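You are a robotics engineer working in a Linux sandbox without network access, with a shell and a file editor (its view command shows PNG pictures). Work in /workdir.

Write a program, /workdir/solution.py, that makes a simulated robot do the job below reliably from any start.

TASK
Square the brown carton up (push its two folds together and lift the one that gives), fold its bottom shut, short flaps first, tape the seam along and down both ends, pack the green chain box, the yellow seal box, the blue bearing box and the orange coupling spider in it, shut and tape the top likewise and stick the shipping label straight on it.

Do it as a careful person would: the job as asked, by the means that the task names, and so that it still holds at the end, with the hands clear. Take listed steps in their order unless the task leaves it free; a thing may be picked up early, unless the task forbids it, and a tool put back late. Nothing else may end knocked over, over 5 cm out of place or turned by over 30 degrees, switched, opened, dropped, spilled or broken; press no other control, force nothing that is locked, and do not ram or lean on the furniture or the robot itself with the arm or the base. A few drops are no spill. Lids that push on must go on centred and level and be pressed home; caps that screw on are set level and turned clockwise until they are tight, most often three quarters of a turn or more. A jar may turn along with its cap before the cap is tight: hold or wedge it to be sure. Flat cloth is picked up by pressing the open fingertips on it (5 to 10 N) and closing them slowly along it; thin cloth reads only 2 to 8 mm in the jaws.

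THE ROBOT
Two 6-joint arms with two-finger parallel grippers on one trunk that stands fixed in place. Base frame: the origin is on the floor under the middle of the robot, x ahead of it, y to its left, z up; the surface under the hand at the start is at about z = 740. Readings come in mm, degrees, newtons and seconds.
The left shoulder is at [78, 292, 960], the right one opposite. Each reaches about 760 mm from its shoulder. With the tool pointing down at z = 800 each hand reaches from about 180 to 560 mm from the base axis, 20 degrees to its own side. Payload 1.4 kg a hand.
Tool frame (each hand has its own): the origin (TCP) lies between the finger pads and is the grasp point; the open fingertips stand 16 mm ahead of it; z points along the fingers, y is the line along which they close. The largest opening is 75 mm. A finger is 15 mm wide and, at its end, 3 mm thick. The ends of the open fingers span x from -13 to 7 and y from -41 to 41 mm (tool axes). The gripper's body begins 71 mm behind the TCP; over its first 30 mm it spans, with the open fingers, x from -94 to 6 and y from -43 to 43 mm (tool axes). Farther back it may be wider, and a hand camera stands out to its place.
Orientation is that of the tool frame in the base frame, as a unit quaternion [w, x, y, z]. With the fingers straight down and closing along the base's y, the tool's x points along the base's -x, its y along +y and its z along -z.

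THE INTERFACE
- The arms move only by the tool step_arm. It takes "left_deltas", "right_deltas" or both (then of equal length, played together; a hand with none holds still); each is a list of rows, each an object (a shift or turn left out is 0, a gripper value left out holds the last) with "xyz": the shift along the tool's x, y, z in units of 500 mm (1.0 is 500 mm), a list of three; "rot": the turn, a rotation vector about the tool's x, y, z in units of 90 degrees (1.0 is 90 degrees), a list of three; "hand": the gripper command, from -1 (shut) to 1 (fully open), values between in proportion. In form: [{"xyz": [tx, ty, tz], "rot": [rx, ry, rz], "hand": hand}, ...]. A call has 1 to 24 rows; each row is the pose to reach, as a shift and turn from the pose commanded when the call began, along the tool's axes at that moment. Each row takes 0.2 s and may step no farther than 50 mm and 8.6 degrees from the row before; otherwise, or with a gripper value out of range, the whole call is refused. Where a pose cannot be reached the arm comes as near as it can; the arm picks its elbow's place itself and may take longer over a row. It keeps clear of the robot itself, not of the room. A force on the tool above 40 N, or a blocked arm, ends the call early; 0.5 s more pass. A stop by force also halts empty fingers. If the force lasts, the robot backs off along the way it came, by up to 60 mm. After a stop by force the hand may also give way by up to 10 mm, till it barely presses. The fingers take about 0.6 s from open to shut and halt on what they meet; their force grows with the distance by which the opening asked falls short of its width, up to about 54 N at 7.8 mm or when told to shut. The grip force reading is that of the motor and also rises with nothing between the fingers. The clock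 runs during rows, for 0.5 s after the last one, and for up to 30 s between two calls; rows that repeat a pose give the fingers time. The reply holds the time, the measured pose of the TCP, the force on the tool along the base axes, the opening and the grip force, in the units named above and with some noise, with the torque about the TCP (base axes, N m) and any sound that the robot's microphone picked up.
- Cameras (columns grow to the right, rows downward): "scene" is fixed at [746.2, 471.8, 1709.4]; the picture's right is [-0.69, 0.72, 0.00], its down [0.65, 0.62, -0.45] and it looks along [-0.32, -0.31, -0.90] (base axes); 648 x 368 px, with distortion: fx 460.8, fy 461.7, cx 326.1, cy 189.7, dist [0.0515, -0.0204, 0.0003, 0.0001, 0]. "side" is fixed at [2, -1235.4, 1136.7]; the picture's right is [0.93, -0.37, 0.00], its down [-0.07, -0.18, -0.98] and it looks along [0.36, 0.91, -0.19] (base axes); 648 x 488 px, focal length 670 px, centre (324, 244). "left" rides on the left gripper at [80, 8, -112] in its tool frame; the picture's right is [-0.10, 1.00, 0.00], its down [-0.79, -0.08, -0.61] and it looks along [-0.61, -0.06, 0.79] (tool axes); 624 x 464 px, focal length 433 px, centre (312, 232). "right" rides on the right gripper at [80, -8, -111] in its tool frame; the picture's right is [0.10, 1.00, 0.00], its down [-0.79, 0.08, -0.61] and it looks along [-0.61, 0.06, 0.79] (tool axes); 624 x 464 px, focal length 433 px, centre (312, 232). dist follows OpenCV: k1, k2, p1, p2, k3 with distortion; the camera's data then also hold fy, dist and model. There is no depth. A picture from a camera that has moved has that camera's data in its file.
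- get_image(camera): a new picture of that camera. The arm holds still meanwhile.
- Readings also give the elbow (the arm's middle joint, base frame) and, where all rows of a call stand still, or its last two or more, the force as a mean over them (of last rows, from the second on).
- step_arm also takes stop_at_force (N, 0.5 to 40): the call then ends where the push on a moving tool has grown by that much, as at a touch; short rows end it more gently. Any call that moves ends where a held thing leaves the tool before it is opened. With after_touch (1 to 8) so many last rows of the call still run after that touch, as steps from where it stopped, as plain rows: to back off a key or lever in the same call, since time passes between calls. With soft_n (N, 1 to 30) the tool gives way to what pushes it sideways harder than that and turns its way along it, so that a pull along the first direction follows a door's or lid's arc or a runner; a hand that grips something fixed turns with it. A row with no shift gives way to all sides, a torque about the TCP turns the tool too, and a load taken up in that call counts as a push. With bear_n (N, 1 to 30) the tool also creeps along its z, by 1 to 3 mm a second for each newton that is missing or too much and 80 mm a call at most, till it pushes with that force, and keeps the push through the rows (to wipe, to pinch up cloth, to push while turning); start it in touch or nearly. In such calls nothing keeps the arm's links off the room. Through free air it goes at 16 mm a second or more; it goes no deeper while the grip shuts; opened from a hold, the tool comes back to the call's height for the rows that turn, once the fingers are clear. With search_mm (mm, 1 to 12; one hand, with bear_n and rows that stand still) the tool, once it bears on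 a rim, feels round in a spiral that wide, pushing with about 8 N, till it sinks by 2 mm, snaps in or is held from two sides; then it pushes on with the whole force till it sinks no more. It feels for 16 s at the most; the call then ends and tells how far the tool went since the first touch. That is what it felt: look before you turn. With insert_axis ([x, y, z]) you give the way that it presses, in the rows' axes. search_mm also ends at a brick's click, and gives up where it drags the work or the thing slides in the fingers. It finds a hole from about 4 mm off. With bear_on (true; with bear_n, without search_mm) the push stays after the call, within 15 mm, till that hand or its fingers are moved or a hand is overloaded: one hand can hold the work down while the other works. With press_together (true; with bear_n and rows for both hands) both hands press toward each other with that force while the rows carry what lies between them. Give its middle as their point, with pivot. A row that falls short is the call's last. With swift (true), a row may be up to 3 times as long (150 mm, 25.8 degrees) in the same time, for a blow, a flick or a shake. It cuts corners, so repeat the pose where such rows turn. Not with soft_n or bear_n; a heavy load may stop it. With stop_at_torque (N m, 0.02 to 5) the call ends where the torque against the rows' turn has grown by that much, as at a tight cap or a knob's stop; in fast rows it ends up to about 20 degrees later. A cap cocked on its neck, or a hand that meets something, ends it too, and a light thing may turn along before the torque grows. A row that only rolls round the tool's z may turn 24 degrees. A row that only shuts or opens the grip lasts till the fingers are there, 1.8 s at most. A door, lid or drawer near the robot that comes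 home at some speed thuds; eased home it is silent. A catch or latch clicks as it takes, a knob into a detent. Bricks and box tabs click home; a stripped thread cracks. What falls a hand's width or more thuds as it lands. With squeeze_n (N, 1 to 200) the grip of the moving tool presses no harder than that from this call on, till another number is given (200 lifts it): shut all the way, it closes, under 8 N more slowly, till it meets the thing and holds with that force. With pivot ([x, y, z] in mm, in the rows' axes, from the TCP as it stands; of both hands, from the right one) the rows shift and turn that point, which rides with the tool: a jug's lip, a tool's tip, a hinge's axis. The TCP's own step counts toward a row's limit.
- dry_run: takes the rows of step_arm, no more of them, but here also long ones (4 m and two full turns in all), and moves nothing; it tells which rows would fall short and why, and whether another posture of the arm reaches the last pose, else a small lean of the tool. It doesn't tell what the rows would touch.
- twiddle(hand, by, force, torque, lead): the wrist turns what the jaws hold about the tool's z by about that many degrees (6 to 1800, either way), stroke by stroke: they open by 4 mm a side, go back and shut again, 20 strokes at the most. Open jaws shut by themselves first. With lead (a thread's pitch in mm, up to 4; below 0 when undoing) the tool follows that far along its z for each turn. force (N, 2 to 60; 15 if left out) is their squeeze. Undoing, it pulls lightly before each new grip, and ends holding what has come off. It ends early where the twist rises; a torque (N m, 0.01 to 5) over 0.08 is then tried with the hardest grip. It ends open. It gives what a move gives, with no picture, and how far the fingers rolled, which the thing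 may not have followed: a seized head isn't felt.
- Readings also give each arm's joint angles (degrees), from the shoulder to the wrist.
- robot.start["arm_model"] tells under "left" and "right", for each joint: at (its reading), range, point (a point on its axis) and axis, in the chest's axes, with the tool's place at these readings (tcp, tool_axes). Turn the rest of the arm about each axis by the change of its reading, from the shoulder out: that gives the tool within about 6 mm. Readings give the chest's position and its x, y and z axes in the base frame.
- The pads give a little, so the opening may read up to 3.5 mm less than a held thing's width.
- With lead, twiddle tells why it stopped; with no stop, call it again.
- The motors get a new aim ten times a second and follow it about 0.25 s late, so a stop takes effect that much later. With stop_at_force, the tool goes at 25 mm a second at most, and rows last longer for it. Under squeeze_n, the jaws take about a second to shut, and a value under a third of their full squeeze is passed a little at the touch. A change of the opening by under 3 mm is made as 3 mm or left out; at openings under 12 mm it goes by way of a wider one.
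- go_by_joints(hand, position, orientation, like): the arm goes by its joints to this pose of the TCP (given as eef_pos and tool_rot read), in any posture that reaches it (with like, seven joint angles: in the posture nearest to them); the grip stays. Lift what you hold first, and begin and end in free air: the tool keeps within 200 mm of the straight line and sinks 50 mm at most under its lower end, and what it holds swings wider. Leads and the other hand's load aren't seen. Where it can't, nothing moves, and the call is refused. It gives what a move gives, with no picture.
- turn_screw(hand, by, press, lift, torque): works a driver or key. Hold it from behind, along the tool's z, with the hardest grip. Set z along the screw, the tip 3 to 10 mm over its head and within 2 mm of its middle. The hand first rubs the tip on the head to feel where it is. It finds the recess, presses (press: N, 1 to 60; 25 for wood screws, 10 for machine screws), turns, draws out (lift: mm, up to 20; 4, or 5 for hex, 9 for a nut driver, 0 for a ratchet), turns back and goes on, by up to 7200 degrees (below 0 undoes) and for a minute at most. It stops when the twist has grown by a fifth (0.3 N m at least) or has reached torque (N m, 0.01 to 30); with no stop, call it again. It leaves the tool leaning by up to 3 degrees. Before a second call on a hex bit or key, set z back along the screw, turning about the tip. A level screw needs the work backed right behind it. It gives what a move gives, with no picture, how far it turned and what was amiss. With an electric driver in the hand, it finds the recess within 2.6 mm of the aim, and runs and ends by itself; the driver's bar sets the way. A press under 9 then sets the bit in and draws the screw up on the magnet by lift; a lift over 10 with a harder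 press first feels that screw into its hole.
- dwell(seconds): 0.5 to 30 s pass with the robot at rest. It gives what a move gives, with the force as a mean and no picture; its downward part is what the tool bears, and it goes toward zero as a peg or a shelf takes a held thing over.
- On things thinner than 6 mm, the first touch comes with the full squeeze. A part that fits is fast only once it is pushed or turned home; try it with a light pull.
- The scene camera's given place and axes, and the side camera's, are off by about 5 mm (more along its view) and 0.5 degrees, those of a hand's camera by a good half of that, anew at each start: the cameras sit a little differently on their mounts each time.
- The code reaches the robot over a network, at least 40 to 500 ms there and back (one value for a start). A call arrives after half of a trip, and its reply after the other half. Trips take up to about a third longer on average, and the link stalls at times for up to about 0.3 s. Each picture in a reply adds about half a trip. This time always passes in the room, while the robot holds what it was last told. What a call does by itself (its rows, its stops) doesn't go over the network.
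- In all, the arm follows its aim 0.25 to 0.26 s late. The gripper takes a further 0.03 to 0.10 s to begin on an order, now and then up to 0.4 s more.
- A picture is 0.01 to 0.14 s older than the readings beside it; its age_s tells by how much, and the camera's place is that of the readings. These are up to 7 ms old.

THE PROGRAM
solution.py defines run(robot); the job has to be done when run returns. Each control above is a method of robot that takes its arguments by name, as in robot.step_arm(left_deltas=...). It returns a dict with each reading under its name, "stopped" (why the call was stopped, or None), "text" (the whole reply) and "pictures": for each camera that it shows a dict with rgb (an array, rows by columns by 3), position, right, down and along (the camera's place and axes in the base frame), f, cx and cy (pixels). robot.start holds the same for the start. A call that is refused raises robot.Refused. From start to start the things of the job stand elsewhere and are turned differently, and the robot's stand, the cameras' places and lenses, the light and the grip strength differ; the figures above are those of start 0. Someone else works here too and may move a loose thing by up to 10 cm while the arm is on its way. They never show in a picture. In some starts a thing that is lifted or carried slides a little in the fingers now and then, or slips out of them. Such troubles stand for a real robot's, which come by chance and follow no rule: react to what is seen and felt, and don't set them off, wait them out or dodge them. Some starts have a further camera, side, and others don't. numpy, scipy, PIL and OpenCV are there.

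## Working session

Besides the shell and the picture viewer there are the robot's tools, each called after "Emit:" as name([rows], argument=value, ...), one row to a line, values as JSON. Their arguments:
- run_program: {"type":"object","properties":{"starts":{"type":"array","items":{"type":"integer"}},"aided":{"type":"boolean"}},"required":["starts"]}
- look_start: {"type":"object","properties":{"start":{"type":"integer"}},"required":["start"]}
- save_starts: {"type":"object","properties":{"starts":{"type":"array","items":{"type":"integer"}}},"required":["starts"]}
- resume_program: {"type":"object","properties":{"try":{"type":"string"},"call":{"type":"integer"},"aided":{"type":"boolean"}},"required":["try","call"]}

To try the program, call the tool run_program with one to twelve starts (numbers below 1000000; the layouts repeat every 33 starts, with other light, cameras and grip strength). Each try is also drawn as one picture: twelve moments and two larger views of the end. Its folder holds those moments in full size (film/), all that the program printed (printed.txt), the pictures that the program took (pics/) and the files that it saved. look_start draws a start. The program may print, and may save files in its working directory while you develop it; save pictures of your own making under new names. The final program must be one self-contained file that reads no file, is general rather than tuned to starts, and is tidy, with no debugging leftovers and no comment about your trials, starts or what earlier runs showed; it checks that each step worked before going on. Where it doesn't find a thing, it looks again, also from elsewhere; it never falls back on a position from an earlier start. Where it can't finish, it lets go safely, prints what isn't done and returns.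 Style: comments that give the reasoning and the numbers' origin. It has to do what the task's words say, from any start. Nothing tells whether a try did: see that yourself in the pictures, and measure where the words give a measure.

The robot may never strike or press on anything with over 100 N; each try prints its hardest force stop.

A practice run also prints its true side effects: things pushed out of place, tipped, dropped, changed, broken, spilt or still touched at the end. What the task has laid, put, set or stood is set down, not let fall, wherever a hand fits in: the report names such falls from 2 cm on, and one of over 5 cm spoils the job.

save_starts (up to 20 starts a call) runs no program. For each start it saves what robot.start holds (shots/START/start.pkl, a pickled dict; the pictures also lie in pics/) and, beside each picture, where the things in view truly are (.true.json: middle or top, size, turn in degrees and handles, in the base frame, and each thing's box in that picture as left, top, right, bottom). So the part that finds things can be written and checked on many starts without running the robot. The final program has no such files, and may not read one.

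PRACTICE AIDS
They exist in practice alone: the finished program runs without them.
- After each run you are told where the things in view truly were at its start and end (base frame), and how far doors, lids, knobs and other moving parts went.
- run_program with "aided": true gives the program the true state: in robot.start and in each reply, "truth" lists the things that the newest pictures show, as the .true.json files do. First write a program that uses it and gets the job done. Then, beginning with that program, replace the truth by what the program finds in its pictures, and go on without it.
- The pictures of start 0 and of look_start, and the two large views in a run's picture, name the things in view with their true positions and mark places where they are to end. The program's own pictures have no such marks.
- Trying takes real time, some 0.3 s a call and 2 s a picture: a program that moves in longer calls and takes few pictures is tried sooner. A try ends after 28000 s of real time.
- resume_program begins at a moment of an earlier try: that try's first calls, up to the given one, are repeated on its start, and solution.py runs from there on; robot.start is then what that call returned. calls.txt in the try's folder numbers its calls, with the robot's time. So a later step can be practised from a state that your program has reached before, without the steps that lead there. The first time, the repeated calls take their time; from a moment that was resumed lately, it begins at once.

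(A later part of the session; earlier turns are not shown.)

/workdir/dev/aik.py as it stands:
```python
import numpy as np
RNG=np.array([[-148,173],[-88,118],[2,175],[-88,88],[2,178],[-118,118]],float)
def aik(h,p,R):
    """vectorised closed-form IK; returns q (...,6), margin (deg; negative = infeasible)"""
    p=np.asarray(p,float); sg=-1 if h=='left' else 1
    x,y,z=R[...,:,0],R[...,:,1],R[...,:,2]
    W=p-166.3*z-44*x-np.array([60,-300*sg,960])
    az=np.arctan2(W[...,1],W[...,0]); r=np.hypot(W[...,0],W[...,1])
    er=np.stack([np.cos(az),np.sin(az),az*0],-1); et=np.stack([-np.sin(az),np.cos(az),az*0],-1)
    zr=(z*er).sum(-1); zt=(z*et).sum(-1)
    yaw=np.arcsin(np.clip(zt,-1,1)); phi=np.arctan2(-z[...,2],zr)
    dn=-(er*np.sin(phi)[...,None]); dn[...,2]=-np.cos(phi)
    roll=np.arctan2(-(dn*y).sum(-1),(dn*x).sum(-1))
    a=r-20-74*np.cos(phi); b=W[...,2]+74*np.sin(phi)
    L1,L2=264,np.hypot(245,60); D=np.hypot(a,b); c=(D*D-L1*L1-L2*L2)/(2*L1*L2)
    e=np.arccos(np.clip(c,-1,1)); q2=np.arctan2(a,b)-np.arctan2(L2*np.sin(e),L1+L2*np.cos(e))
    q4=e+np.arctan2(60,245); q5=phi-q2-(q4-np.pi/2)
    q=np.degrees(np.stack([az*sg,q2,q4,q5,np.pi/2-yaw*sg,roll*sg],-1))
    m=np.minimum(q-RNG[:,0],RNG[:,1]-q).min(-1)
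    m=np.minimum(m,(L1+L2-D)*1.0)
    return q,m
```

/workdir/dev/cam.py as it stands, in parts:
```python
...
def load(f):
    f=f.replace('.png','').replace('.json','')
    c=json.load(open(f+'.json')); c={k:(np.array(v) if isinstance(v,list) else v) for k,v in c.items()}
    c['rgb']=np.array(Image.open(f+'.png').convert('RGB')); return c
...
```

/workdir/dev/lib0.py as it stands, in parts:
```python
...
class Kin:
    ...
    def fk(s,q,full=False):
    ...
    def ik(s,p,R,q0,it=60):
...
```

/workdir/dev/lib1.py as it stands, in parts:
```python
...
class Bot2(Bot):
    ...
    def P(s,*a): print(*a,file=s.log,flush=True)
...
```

View /tmp/m.png

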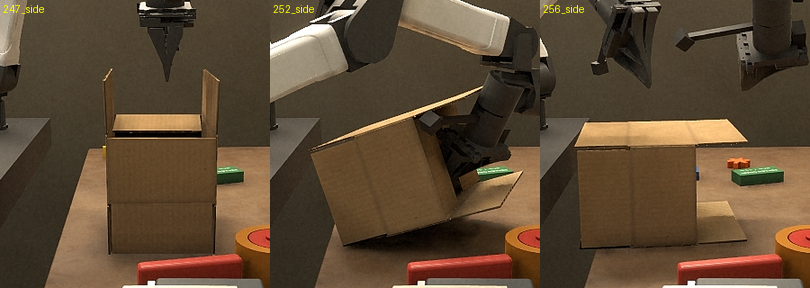

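```bash
cd /workdir; ls dev; cat dev/b.sh
```

```text
aik.py
b.sh
cam.py
e1.py
e2.py
e3.py
e4.py
e5.py
e6.py
e7.py
e8.py
e9.py
fitk.py
k.py
lib0.py
lib1.py
lib2.py
mont.py
#!/bin/bash
cd /workdir; cat dev/lib0.py dev/aik.py dev/lib1.py dev/lib2.py "$@" > solution.py; python3 -m py_compile solution.py
```

```bash
cd /workdir; cat dev/lib0.py dev/aik.py dev/lib1.py dev/lib2.py dev/e9.py
```

```text
import numpy as np, math
from scipy.spatial.transform import Rotation as Rot
def V(*a): return np.array(a,float)
def unit(v): v=np.asarray(v,float); return v/np.linalg.norm(v)
def rot(axis,deg): return Rot.from_rotvec(unit(axis)*math.radians(deg)).as_matrix()
def q2R(q): return Rot.from_quat([q[1],q[2],q[3],q[0]]).as_matrix()
def R2q(R): q=Rot.from_matrix(R).as_quat(); return [float(q[3]),float(q[0]),float(q[1]),float(q[2])]
def rv(R): return np.degrees(Rot.from_matrix(R).as_rotvec())
def frame(z,x=None,y=None):
    z=unit(z)
    if x is not None:
        x=np.asarray(x,float); x=unit(x-z*(x@z)); y=np.cross(z,x)
    else:
        y=np.asarray(y,float); y=unit(y-z*(y@z)); x=np.cross(y,z)
    return np.column_stack([x,y,z])
DOWN=frame([0,0,-1],x=[-1,0,0])
class Kin:
    def __init__(s,m,chest):
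        k=[0,1,3,4,5,6]
        s.at=np.array(m['at'])[k]; s.rng=np.array(m['range'])[k]
        s.pt=np.array(m['point'])[k]+chest; s.ax=np.array([unit(m['axis'][i]) for i in k])
        s.tcp=np.array(m['tcp'])+chest; R=np.array(m['tool_axes']).T
        u,_,vt=np.linalg.svd(R); s.R0=u@vt
    def fk(s,q,full=False):
        R=np.eye(3); t=np.zeros(3); P=[];A=[]
        for i in range(6):
            P.append(R@s.pt[i]+t); A.append(R@s.ax[i])
            a=math.radians(q[i]-s.at[i]); x,y,z=s.ax[i]
            K=np.array([[0,-z,y],[z,0,-x],[-y,x,0]])
            Ri=np.eye(3)+math.sin(a)*K+(1-math.cos(a))*K@K
            t=t+R@(s.pt[i]-Ri@s.pt[i]); R=R@Ri
        p=R@s.tcp+t; Rt=R@s.R0
        return (p,Rt,np.array(P),np.array(A)) if full else (p,Rt)
    def ik(s,p,R,q0,it=60):
        q=np.array(q0,float)
        for _ in range(it):
            pc,Rc,P,A=s.fk(q,True)
            e=np.r_[p-pc,np.radians(rv(R@Rc.T))*150]
            if np.linalg.norm(e)<0.05: break
            J=np.vstack([np.cross(A,pc-P).T,A.T*150])
            d=np.degrees(np.linalg.solve(J.T@J+25*np.eye(6),J.T@e))
            d*=min(1,25/max(1e-9,abs(d).max()))
            q=np.clip(q+d,s.rng[:,0],s.rng[:,1])
        pc,Rc=s.fk(q)
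        return q,np.linalg.norm(p-pc),np.linalg.norm(rv(R@Rc.T))
class Bot:
    def __init__(s,robot):
        s.r=robot; s.last=robot.start; s.hist=[]
        s.cmd={h:(V(*s.last[h+'_eef_pos']),q2R(s.last[h+'_tool_rot'])) for h in('left','right')}
    def pose(s,h): return V(*s.last[h+'_eef_pos']),q2R(s.last[h+'_tool_rot'])
    def move(s,left=None,right=None,step=30,turn=7,hold=0,**kw):
        W={h:w for h,w in(('left',left),('right',right)) if w is not None}
        W={h:(w if isinstance(w,list) else [w]) for h,w in W.items()}
        rows={h:[] for h in W}; cur={h:s.cmd[h] for h in W}
        for i in range(len(next(iter(W.values())))):
            n=1; T={}
            for h in W:
                w=W[h][i]; p=cur[h][0] if w[0] is None else np.asarray(w[0],float); R=cur[h][1] if w[1] is None else w[1]
                T[h]=(p,R,w[2] if len(w)>2 else None)
                n=max(n,math.ceil(np.linalg.norm(p-cur[h][0])/step),math.ceil(np.linalg.norm(rv(cur[h][1].T@R))/turn))
            for h in W:
                p,R,g=T[h]; p0,R0=cur[h]; d=Rot.from_matrix(R0.T@R).as_rotvec()
                for k in range(1,n+1): rows[h].append((p0+(p-p0)*k/n,R0@Rot.from_rotvec(d*k/n).as_matrix(),g))
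                cur[h]=(p,R)
        for h in W: rows[h]+=[rows[h][-1]]*hold
        N=len(next(iter(rows.values())))
        for a in range(0,N,24):
            args={}
            for h in W:
                p0,R0=s.cmd[h]; L=[]
                for p,R,g in rows[h][a:a+24]:
                    r={'xyz':(R0.T@(p-p0)/500).tolist(),'rot':(rv(R0.T@R)/90).tolist()}
                    if g is not None: r['hand']=float(np.clip(g/37.5-1,-1,1))
                    L.append(r)
                args[h+'_deltas']=L
            s.last=s.r.step_arm(**args,**kw)
            s.hist.append(({h:(rows[h][min(a+23,N-1)][:2] if h in W else s.cmd[h]) for h in s.cmd},{k:v for k,v in s.last.items() if k not in('pictures',)}))
            far=[k for k in s.last if 'out of reach' in k]
            if far: s.P('  REACH',[(k[:5],s.last[k]) for k in far])
            if s.last['stopped'] or far:
                if s.last['stopped']: s.P('  STOP',s.last['stopped'])
                for h in W: s.cmd[h]=s.pose(h)
                return False
            for h in W: s.cmd[h]=rows[h][min(a+23,N-1)][:2]
        return True
    def err(s,h):
        p,R=s.pose(h); return np.round(p-s.cmd[h][0],1),np.round(rv(R@s.cmd[h][1].T),1)
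import numpy as np
RNG=np.array([[-148,173],[-88,118],[2,175],[-88,88],[2,178],[-118,118]],float)
def aik(h,p,R):
    """vectorised closed-form IK; returns q (...,6), margin (deg; negative = infeasible)"""
    p=np.asarray(p,float); sg=-1 if h=='left' else 1
    x,y,z=R[...,:,0],R[...,:,1],R[...,:,2]
    W=p-166.3*z-44*x-np.array([60,-300*sg,960])
    az=np.arctan2(W[...,1],W[...,0]); r=np.hypot(W[...,0],W[...,1])
    er=np.stack([np.cos(az),np.sin(az),az*0],-1); et=np.stack([-np.sin(az),np.cos(az),az*0],-1)
    zr=(z*er).sum(-1); zt=(z*et).sum(-1)
    yaw=np.arcsin(np.clip(zt,-1,1)); phi=np.arctan2(-z[...,2],zr)
    dn=-(er*np.sin(phi)[...,None]); dn[...,2]=-np.cos(phi)
    roll=np.arctan2(-(dn*y).sum(-1),(dn*x).sum(-1))
    a=r-20-74*np.cos(phi); b=W[...,2]+74*np.sin(phi)
    L1,L2=264,np.hypot(245,60); D=np.hypot(a,b); c=(D*D-L1*L1-L2*L2)/(2*L1*L2)
    e=np.arccos(np.clip(c,-1,1)); q2=np.arctan2(a,b)-np.arctan2(L2*np.sin(e),L1+L2*np.cos(e))
    q4=e+np.arctan2(60,245); q5=phi-q2-(q4-np.pi/2)
    q=np.degrees(np.stack([az*sg,q2,q4,q5,np.pi/2-yaw*sg,roll*sg],-1))
    m=np.minimum(q-RNG[:,0],RNG[:,1]-q).min(-1)
    m=np.minimum(m,(L1+L2-D)*1.0)
    return q,m
def camT(h):
    sg=1 if h=='left' else -1
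    return V(80,8*sg,-112),frame([-0.61,-0.06*sg,0.79],y=[-0.79,-0.08*sg,-0.61])
class Bot2(Bot):
    def __init__(s,robot):
        Bot.__init__(s,robot); s.K={h:Kin(robot.start['arm_model'][h],V(*robot.start['chest position'])) for h in('left','right')}
        s.log=open('log.txt','w')
    def q(s,h): return np.array(s.last[h+'_joint angles'])[[0,1,3,4,5,6]]
    def P(s,*a): print(*a,file=s.log,flush=True)
    def solve(s,h,p,R):
        az=math.degrees(math.atan2(p[1]-(300 if h=='left' else -300),p[0]-60))*(-1 if h=='left' else 1)
        best=None
        for q0 in ([az,40,90,30,90,0],[az,40,90,30,90,90],[az,40,90,30,90,-90]):
            q,e,a=s.K[h].ik(p,R,q0,40)
            if e<1 and a<1: return q
        return None
    def lookpose(s,h,cam,target,row=100):
        cp,Ct=camT(h); ray=Ct@unit([0,(row-232)/433,1]); d=unit(V(*target)-V(*cam)); best=None
        for a in range(0,360,15):
            R=rot(d,a)@frame(d,x=[0.3,0.1,1])@frame(ray,x=[1,0,0]).T
            p=V(*cam)-R@cp
            if p[2]<820: continue
            q=s.solve(h,p,R)
            if q is not None:
                m=np.min(np.minimum(q-s.K[h].rng[:,0],s.K[h].rng[:,1]-q))
                if best is None or m>best[0]: best=(m,p,R,q)
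        return best
    def jmove(s,h,q1,**kw):
        q0=s.q(h); n=max(1,int(abs(np.array(q1)-q0).max()/6)+1)
        s.cmd[h]=s.pose(h)
        return s.move(**{h:[s.K[h].fk(q0+(np.array(q1)-q0)*k/n) for k in range(1,n+1)]},step=48,turn=8.4,**kw)
    def look(s,h,cam,target,row=100):
        b=s.lookpose(h,cam,target,row)
        if b is None: s.P('no look',cam); return
        s.jmove(h,b[3]); s.P('look',cam,b[3].round(),s.err(h)); return s.r.get_image(camera=h)
    def ff(s,h,p,R,F,M=(0,0,0)):
        q,e,a=s.K[h].ik(p,R,s.q(h)); p1,R1,P,A=s.K[h].fk(q,True)
        if e>1: s.P('  ff unreachable',h,p,e,a)
        tau=np.cross(A,p-P)@np.asarray(F)/1000+A@np.asarray(M,float)
        return s.K[h].fk(q+np.degrees(tau/V(270,220,220,12.3,12.3,11)))
    def truth(s,cams=('scene',)):
        T={t['name']:t for t in s.last.get('truth',[])}
        for c in cams:
            r=s.r.get_image(camera=c)
            for t in r.get('truth',[]): T[t['name']]=t
        s.T=dict(getattr(s,'T',{}),**T); return s.T
    def rep(s,tag,cams=('scene',),hands=('left','right')):
        T=s.truth(cams); o=f"[{s.last['time_s']:.0f}s] {tag}:"
        c=T.get('brown carton')
        if c: o+=f" C{[int(x) for x in c['centre']]} yaw{c['yaw']:.0f} tilt{c['tilt']}"
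        for n,t in T.items():
            if 'now' in t and abs(t['now'])>0.6 and n[13:] not in('right wall','back wall'): o+=' '+''.join(w[0] for w in n.split()[2:])+f"={t['now']:.1f}"
        for h in hands:
            o+=f" | {h[0].upper()} e{s.err(h)[0].round().astype(int).tolist()} F{np.round(s.last[h+'_force']).astype(int).tolist()} g{s.last[h+'_grip_width']:.0f}"
        s.P(o.replace(', ',','))
np.set_printoptions(precision=1,suppress=True,linewidth=200)
def T0(robot,name):
    return [t for t in robot.start['truth'] if t['name']==name][0]
Z=V(0,0,1)
S=lambda t:math.sin(math.radians(t)); Co=lambda t:math.cos(math.radians(t))
def run(robot):
    import pickle
    b=Bot2(robot)
    try: main(robot,b)
    finally: pickle.dump((robot.start['arm_model'],b.hist),open('hist.pkl','wb'))
def gunframe(d,lam):
    xg=-Z*Co(lam)-d*S(lam); zg=np.cross(Z,d); return np.column_stack([xg,np.cross(zg,xg),zg])
def grasp(al): return frame([S(al),0,-Co(al)],x=[-Co(al),0,-S(al)])
def goto(b,h,p,R,g=None):
    q,m=aik(h,np.asarray(p,float),R)
    if m<0: b.P('  goto margin',h,m,q)
    q0=b.q(h); n=max(1,int(abs(q-q0).max()/5)+1); b.cmd[h]=b.pose(h)
    return b.move(**{h:[b.K[h].fk(q0+(q-q0)*k/n)+(g,) for k in range(1,n)]+[(p,R,g)]},step=48,turn=8.4)
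import pickle
from scipy.optimize import least_squares
class Counted:
    def __init__(s,r,n=0): s._r=r; s.n=n; s.start=r.start; s.Refused=r.Refused; s.truth={t['name']:t for t in r.start.get('truth',[])}; s.fresh=dict(s.truth)
    def __getattr__(s,k):
        f=getattr(s._r,k)
        def g(**a):
            s.n+=1; r=f(**a); T={t['name']:t for t in r.get('truth',[])}
            s.truth.update(T); s.fresh=dict(s.fresh,**T) if k=='get_image' else T
            return r
        return g
FROM=None
def mark(b,name):
    b.last=b.r.dwell(seconds=0.5); pickle.dump((b.r.n,b.cmd,b.st,b.r.truth),open(name+'.pkl','wb')); b.P('MARK',name,b.r.n)
def run(robot):
    r=Counted(robot); b=Bot2(r); b.st={}
    if FROM:
        r.n,b.cmd,b.st,T=pickle.load(open('/workdir/runs/'+FROM+'.pkl','rb')); r.truth=dict(T,**r.truth)
    main(r,b)
def cmodel(th,A):
    """part centres in the carton frame (origin: tube centre; x along the front wall, y bottom->top, z front->back)"""
    u=V(Co(th),0,S(th)); n=V(-S(th),0,Co(th)); M={}
    W={'front':(-75*u,-Z),'back':(75*u,Z),'left':(V(-105,0,0),n),'right':(V(105,0,0),-n)}
    for k,(c,o) in W.items():
        M['brown carton'+('' if k=='front' else f' {k} wall')]=c+1.7*o
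        for e,sg in(('bottom',-1),('top',1)):
            nm=f'brown carton {k} {e} flap'; a=A.get(nm,0); hy=51 if k in('front','back') else 46.7
            M[nm]=c+1.7*o+V(0,sg*hy,0)+38*(V(0,sg*Co(a),0)-o*S(a))
    return M
def cpose(b,cams=('scene','side')):
    for c in cams: b.r.get_image(camera=c)
    T=b.r.fresh; A={k:t['now'] for k,t in b.r.truth.items() if 'now' in t}
    ths=[t['now'] if 'back' not in k else 180-t['now'] for k,t in T.items() if k.endswith('wall')]
    th=ths[0] if ths else b.st.get('th',90); b.st['th']=th
    M=cmodel(th,A); K=[k for k in M if k in T]
    X=np.array([M[k] for k in K]); Y=np.array([T[k]['centre'] for k in K])
    R=Rot.align_vectors(Y-Y.mean(0),X-X.mean(0))[0].as_matrix(); c=Y.mean(0)-R@X.mean(0)
    b.st['res']=np.abs(X@R.T+c-Y).max()
    return c,R
def rep(b,tag,cams=('scene','side'),hands=('left','right')):
    c,R=cpose(b,cams); T=b.r.fresh
    o=f"[{b.last['time_s']:.0f}s #{b.r.n}] {tag}: c{c.round().astype(int).tolist()} yaw{math.degrees(math.atan2(R[1,0],R[0,0])):.0f} ey{np.round(R[:,1],2).tolist()} exz{R[2,0]:.2f} th{b.st['th']:.0f} r{b.st['res']:.0f}"
    for n,t in sorted(T.items()):
        if n.endswith('flap') and abs(t['now'])>1.5: o+=' '+''.join(w[0] for w in n.split()[2:4])+f"={t['now']:.0f}"
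    for h in hands:
        o+=f" | {h[0].upper()} e{b.err(h)[0].round().astype(int).tolist()} F{np.round(b.last[h+'_force']).astype(int).tolist()} g{b.last[h+'_grip_width']:.0f}"
    b.P(o.replace(', ',',')); return c,R
def tip(p,R,off=0): return p-R@V(1,off,16)
X=V(1,0,0); Y=V(0,1,0)
def ffp(b,h,p,R,F,off=0):
    t=tip(p,R,off); return b.ff(h,t,R,F,np.cross(p-t,F)/1000)
def offs(b,h,lim=50):
    p,R=b.pose(h); dp=b.cmd[h][0]-p; r=rv(b.cmd[h][1]@R.T); k=min(1,lim/max(1e-6,np.linalg.norm(dp)))
    return dp*k,Rot.from_rotvec(np.radians(r*k)).as_matrix()
def servo(b,lim=50,step=8,**W):
    kw={k:W.pop(k) for k in list(W) if k not in('left','right')}; A={}
    for h,w in W.items():
        dp,dR=offs(b,h,lim); A[h]=[(x[0]+dp,dR@x[1])+tuple(x[2:]) for x in (w if isinstance(w,list) else [w])]
    return b.move(**A,step=step,**kw)
def graspB(al): return frame([S(al),0,-Co(al)],x=[Co(al),0,S(al)])
FROM='020_start1/short'
def graspB(al): return frame([S(al),0,-Co(al)],x=[Co(al),0,S(al)])
def main(robot,b):
    b.move(left=(b.cmd['left'][0]+V(20,0,70),None),right=(b.cmd['right'][0]+V(20,0,70),None))
    c,R=rep(b,'start')
    ex=unit(R[:,0]*[1,1,0]); ey=np.cross(Z,ex); top=c+Z*51
    u=unit(ex*1.2+ey); RL=frame(u*S(52)-Z*Co(52),x=-u); RR=rot(ex,5)@frame(-ex*S(45)-Z*Co(45),x=-ey)
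    def lg(a,r=52,off=5,M=0,pit=8):
        o={}; RR=rot(ex,pit)@frame(-ex*S(45)-Z*Co(45),x=-ey)
        for h,sg,Rt in(('left',1,RL),('right',-1,RR)):
            i=ey*sg; al=i*S(a)+Z*Co(a); n=i*Co(a)-Z*S(a)
            o[h]=ffp(b,h,top-i*75-ex*(45-sg*5)+al*r-n*off,Rt,M/r*1000*(n-0.5*Co(a)*al))+(0,)
        return o
    def mv(L,**k): return b.move(**{h:[a[h] for a in L] for h in('left','right')},**k)
    for h in('left','right'): goto(b,h,*lg(0,100,off=30,pit=22)[h])
    mv([lg(0,55,off=25)]); rep(b,'near')
    for a,r,M in ((0,55,.05),(8,53,.25),(16,50,.42),(26,47,.42),(38,44,.36),(50,42,.34),(62,42,.34),(75,42,.34),(88,44,.34)):
        if not mv([lg(a,r,M=M)],step=6): return
        c1,_=rep(b,f'a{a}')
        if np.linalg.norm(c1-c)>40: return
    mark(b,'long')
    b.move(left=ffp(b,'left',top-ex*55+Z*4,RL,-Z*8)+(75,),step=3,hold=3); rep(b,'straddle')
    b.move(left=ffp(b,'left',top-ex*55+Z*4,RL,-Z*20)+(75,),step=5,hold=1)
    b.move(right=(b.cmd['right'][0]+V(0,-30,60),None)); rep(b,'held',('scene','side','left')); mark(b,'held')
    if min(robot.truth[f'brown carton {k} bottom flap']['now'] for k in('front','back'))<80: return
    G=rot(Z,9); H=V(409,-239,769); grip=H+G@V(42,0,-4); Rt=grasp(10)
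    goto(b,'right',grip+Z*120,G@Rt,60); b.move(right=(grip,None),step=12,hold=2); b.move(right=(None,None,0),hold=5)
    b.move(right=(grip+Z*70,None),step=15)
    G2=rot(Z,80); g2=V(575,-285,765)
    b.move(right=(g2+Z*70,G2@Rt)); b.move(right=(g2+Z*3,None),step=6,hold=2); b.move(right=(None,None,60),hold=4); p=b.pose('right')[0]
    b.move(right=(g2+Z*80,None)); rep(b,'parked',('scene','side','right')); g=robot.fresh.get('red tape gun'); b.P(g,p)
    if g: G2=rot(Z,g['yaw']); g2=V(*g['handles'][0])+G2@V(42,0,-4)
    Rt=graspB(10)
    goto(b,'right',g2+Z*70,G2@Rt,60); b.move(right=(g2,None),step=12,hold=2); b.move(right=(None,None,0),hold=5); rep(b,'regrasp',('scene','side','right'))
    b.move(right=(g2+V(-60,0,200),None),step=15); rep(b,'lifted'); b.P(robot.fresh.get('red tape gun'),b.pose('right')); mark(b,'gun')
```

```bash
cd /workdir; python3 - <<'E'
s=open('dev/lib1.py').read()
s=s.replace("""        q,e,a=s.K[h].ik(p,R,s.q(h)); p1,R1,P,A=s.K[h].fk(q,True)
        if e>1: s.P('  ff unreachable',h,p,e,a)
""","""        q0,m=aik(h,np.asarray(p,float),R)
        q,e,a=s.K[h].ik(p,R,np.clip(q0,RNG[:,0],RNG[:,1])); p1,R1,P,A=s.K[h].fk(q,True)
        if e>1: s.P('  ff unreachable',h,p,e,a,m)
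        if e>20: raise RuntimeError('unreachable')
""")
open('dev/lib1.py','w').write(s)
E
dev/b.sh dev/e9.py
```

```text
(no output)
```

Emit:
resume_program(try="020_start1", call=204, aided=true)

```text
start 1: the program ran to its end; ended at 317 s after 32 calls; force stops 0; side effects: sp carton front bottom is still touched; picture: runs/024_start1/film.png
truly, at the start (base frame, mm): brown carton middle [352.0, 144.0, 742.0], turned -84.0 degrees; green chain box middle [525.0, 297.0, 752.0], turned -163.0 degrees; brown carton inside top [307.0, 140.0, 818.0], turned -84.0 degrees; yellow seal box middle [315.0, 507.0, 755.0], turned 119.0 degrees; blue bearing box middle [373.0, 340.0, 750.0], turned 1.0 degrees; orange coupling spider middle [498.0, 421.0, 749.0], turned 128.0 degrees; shipping label middle [388.0, -412.0, 815.0], turned -95.0 degrees; brown carton back bottom flap middle [278.0, -14.0, 751.0], turned to 0.0 degrees (shut 90.0, open 0.0); brown carton right bottom flap middle [285.0, -43.0, 744.0], turned to -0.0 degrees (shut 90.0, open 0.0); brown carton back wall middle [366.0, -5.0, 751.0], turned to 178.0 degrees (shut 90.0, open 0.0); brown carton front bottom flap middle [263.0, 136.0, 742.0], turned to 0.0 degrees (shut 90.0, open 0.0); brown carton right wall middle [369.0, -35.0, 744.0], turned to 2.0 degrees (shut 90.0, open 0.0); brown carton left bottom flap middle [264.0, 166.0, 748.0], turned to 0.0 degrees (shut 90.0, open 0.0); brown carton left wall middle [349.0, 174.0, 748.0], turned to 2.0 degrees (shut 90.0, open 0.0); brown carton back top flap middle [455.0, 4.0, 751.0], turned to 0.0 degrees (shut 90.0, open 0.0); brown carton right top flap middle [454.0, -27.0, 744.0], turned to -0.0 degrees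 (shut 90.0, open 0.0)
truly, at the end (base frame, mm): brown carton middle [254.0, 5.0, 866.0], turned -92.0 degrees; green chain box middle [525.0, 297.0, 752.0], turned -163.0 degrees; brown carton inside top [331.0, 2.0, 911.0], turned -92.0 degrees; yellow seal box middle [315.0, 507.0, 755.0], turned 119.0 degrees; blue bearing box middle [374.0, 337.0, 750.0], turned 1.0 degrees; orange coupling spider middle [498.0, 421.0, 749.0], turned 128.0 degrees; shipping label middle [388.0, -412.0, 815.0], turned -95.0 degrees; brown carton left bottom flap middle [332.0, 67.0, 910.0], turned to 94.9 degrees (shut 90.0, open 0.0); brown carton back bottom flap middle [403.0, -7.0, 955.0], turned to 7.2 degrees (shut 90.0, open 0.0); brown carton back wall middle [407.0, -7.0, 866.0], turned to 92.6 degrees (shut 90.0, open 0.0); brown carton front bottom flap middle [292.0, 3.0, 921.0], turned to 84.2 degrees (shut 90.0, open 0.0); brown carton left wall middle [335.0, 105.0, 866.0], turned to 87.4 degrees (shut 90.0, open 0.0); brown carton right bottom flap middle [330.0, -70.0, 913.0], turned to 90.1 degrees (shut 90.0, open 0.0); brown carton back top flap middle [409.0, -8.0, 778.0], turned to -1.8 degrees (shut 90.0, open 0.0); brown carton left top flap middle [335.0, 105.0, 782.0], turned to 0.0 degrees (shut 90.0, open 0.0); brown carton right wall middle [327.0, -108.0, 866.0], turned to 87.4 degrees (shut 90.0, open 0.0)
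truly, parts that move: brown carton back bottom flap turns from 90 (shut) to 0 (open) degrees: 0 at the start, -1.4 to 20 on the way, 7.2 at the end; brown carton right bottom flap turns from 90 (shut) to 0 (open) degrees: -0 at the start, -0 to 101.1 on the way, 90.1 at the end; brown carton back wall turns from 90 (shut) to 0 (open) degrees: 178 at the start, 92.5 to 178 on the way, 92.6 at the end; brown carton front bottom flap turns from 90 (shut) to 0 (open) degrees: 0 at the start, -1.4 to 84.8 on the way, 84.2 at the end; brown carton right wall turns from 90 (shut) to 0 (open) degrees: 2 at the start, 2 to 87.5 on the way, 87.4 at the end; brown carton left bottom flap turns from 90 (shut) to 0 (open) degrees: 0 at the start, 0 to 101.3 on the way, 94.9 at the end; brown carton left wall turns from 90 (shut) to 0 (open) degrees: 2 at the start, 2 to 87.5 on the way, 87.4 at the end; brown carton back top flap turns from 90 (shut) to 0 (open) degrees: 0 at the start, -3.7 to 0.7 on the way, -1.8 at the end
```

```bash
cd /workdir; cat runs/024_start1/log.txt
```

```text
  REACH [('right', 'row 3 (row 3: joint 4 at its end (1 is at the shoulder); short by 22.0 mm and 0.0 degrees)')]
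[295s #207] start: c[389,-2,866] yaw-91 ey[-0.0,-0.0,-1.0] exz0.00 th87 r1 lb=101 rb=101 | L e[0,0,0] F[-2,0,0] g0 | R e[0,0,0] F[-3,-2,-1] g0
[304s #212] near: c[397,-4,866] yaw-88 ey[-0.0,0.0,-1.0] exz-0.00 th87 r1 lb=98 rb=98 | L e[-1,-1,0] F[-1,-1,2] g0 | R e[1,0,0] F[-4,-1,-1] g0
[306s #215] a0: c[387,-5,866] yaw-89 ey[-0.0,0.0,-1.0] exz-0.00 th88 r1 bb=5 fb=3 lb=95 rb=90 | L e[-5,0,-4] F[-1,0,2] g0 | R e[4,0,-1] F[6,2,0] g0
[308s #218] a8: c[387,-5,866] yaw-89 ey[-0.0,0.0,-1.0] exz-0.00 th88 r1 bb=13 fb=11 lb=95 rb=90 | L e[-10,-5,-3] F[-5,0,1] g0 | R e[14,3,5] F[8,1,4] g0
[309s #221] a16: c[385,-5,866] yaw-89 ey[-0.0,0.0,-1.0] exz-0.00 th88 r1 bb=15 fb=22 lb=95 rb=90 | L e[-11,-11,0] F[-6,0,4] g0 | R e[28,8,9] F[9,2,6] g0
[311s #224] a26: c[383,-5,866] yaw-89 ey[-0.0,0.0,-1.0] exz-0.00 th88 r1 bb=17 bt=-2 fb=35 ft=3 lb=95 rb=90 | L e[-7,-14,6] F[-7,1,8] g0 | R e[32,10,12] F[11,2,7] g0
[312s #227] a38: c[379,-5,866] yaw-89 ey[0.0,0.0,-1.0] exz-0.00 th87 r1 bb=18 bt=-4 fb=55 ft=6 lb=95 rb=90 | L e[-3,-13,8] F[-6,0,6] g0 | R e[29,9,12] F[9,1,7] g0
[314s #230] a50: c[375,-5,866] yaw-89 ey[0.0,0.0,-1.0] exz-0.00 th87 r1 bb=19 bt=-4 fb=71 ft=9 lb=95 rb=90 | L e[-2,-14,8] F[-4,-2,7] g0 | R e[28,9,12] F[9,1,7] g0
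[315s #233] a62: c[371,-6,866] yaw-89 ey[0.01,-0.0,-1.0] exz0.00 th87 r1 bb=20 bt=-4 fb=85 ft=11 lb=95 rb=90 | L e[-3,-14,9] F[-6,-1,6] g0 | R e[28,9,14] F[10,1,8] g0
[316s #236] a75: c[331,-2,866] yaw-92 ey[0.0,-0.0,-1.0] exz-0.00 th87 r1 bb=7 bt=-2 fb=84 lb=95 rb=90 | L e[8,-11,12] F[1,-2,4] g0 | R e[4,1,2] F[1,1,2] g0
```

View /workdir/runs/024_start1/film.png

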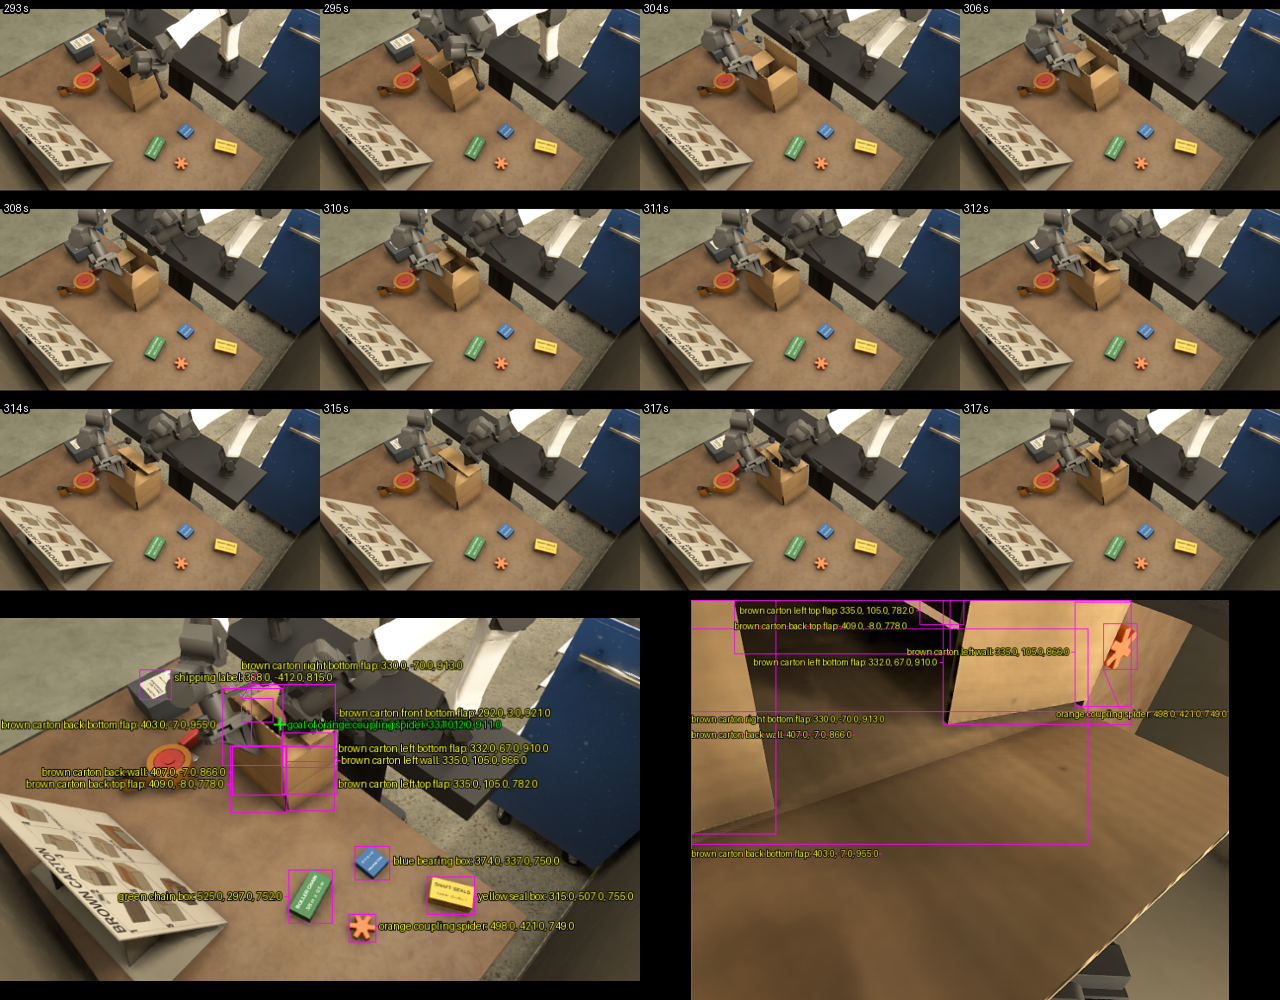

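```bash
cd /workdir; ls runs/024_start1/pics | grep png | tr '\n' ' '; cat dev/mont.py
```

```text
246_scene.png 247_side.png 251_scene.png 252_side.png 254_scene.png 255_side.png 257_scene.png 258_side.png 260_scene.png 261_side.png 263_scene.png 264_side.png 266_scene.png 267_side.png 269_scene.png 270_side.png 272_scene.png 273_side.png 275_scene.png 276_side.png import sys,glob
from PIL import Image,ImageDraw
# usage: mont.py cols scale files...
cols=int(sys.argv[1]); sc=float(sys.argv[2]); fs=sys.argv[3:]
ims=[]
for f in fs:
    crop=None
    if '@' in f: f,c=f.split('@'); crop=[int(x) for x in c.split(',')]
    for g in sorted(glob.glob(f)):
        im=Image.open(g).convert('RGB')
        if crop: im=im.crop(crop)
        im=im.resize((int(im.width*sc),int(im.height*sc)),Image.LANCZOS)
        ImageDraw.Draw(im).text((3,3),g.split('/')[-1][:-4],fill=(255,255,0)); ims.append(im)
w=max(i.width for i in ims);h=max(i.height for i in ims)
M=Image.new('RGB',(w*min(cols,len(ims)),h*((len(ims)+cols-1)//cols)))
for j,i in enumerate(ims): M.paste(i,(w*(j%cols),h*(j//cols)))
M.save('/tmp/m.png'); print(M.size)
```

```bash
cd /workdir; python3 - <<'E'
import sys; sys.path.insert(0,'dev')
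from cam import *
import numpy as np
c=load('runs/024_start1/pics/264_side.png')
print(type(c))
E
cat dev/cam.py | head -40
```

```text
<class 'dict'>
import json,numpy as np,cv2
from PIL import Image
def load(f):
    f=f.replace('.png','').replace('.json','')
    c=json.load(open(f+'.json')); c={k:(np.array(v) if isinstance(v,list) else v) for k,v in c.items()}
    c['rgb']=np.array(Image.open(f+'.png').convert('RGB')); return c
def proj(c,P):
    d=np.asarray(P,float)-c['position']; z=d@c['along']; x=d@c['right']/z; y=d@c['down']/z
    if 'dist' in c:
        k1,k2,p1,p2,k3=c['dist']; r=x*x+y*y; g=1+k1*r+k2*r*r+k3*r**3
        x,y=x*g+2*p1*x*y+p2*(r+2*x*x),y*g+p1*(r+2*y*y)+2*p2*x*y
    return np.stack([c['cx']+c['f']*x,c['cy']+c.get('fy',c['f'])*y],-1)
def ray(c,u,v):
    return c['along']+c['right']*(u-c['cx'])/c['f']+c['down']*(v-c['cy'])/c.get('fy',c['f'])
def atz(c,u,v,z):
    r=ray(c,u,v); return c['position']+r*(z-c['position'][2])/r[2]
def ortho(c,z,x0,x1,y0,y1,s=2,grid=50):
    X,Y=np.meshgrid(np.arange(x0,x1,1/s),np.arange(y1,y0,-1/s))
    uv=proj(c,np.stack([X,Y,X*0+z],-1)).astype(np.float32)
    im=cv2.remap(c['rgb'],uv[...,0]-.5,uv[...,1]-.5,cv2.INTER_CUBIC)
    if grid:
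        for x in range(-(-x0//grid)*grid,x1,grid): im[::4,int((x-x0)*s)]=(0,255,255); cv2.putText(im,str(x),(int((x-x0)*s)+2,10),0,.35,(255,255,0))
        for y in range(y0//grid*grid+grid,y1+1,grid): im[int((y1-y)*s),::4]=(0,255,255); cv2.putText(im,str(y),(2,int((y1-y)*s)+10),0,.35,(255,255,0))
    return im
```

```bash
cd /workdir; python3 dev/mont.py 2 1 runs/024_start1/pics/258_side.png runs/024_start1/pics/273_side.png
```

```text
(1296, 488)
```

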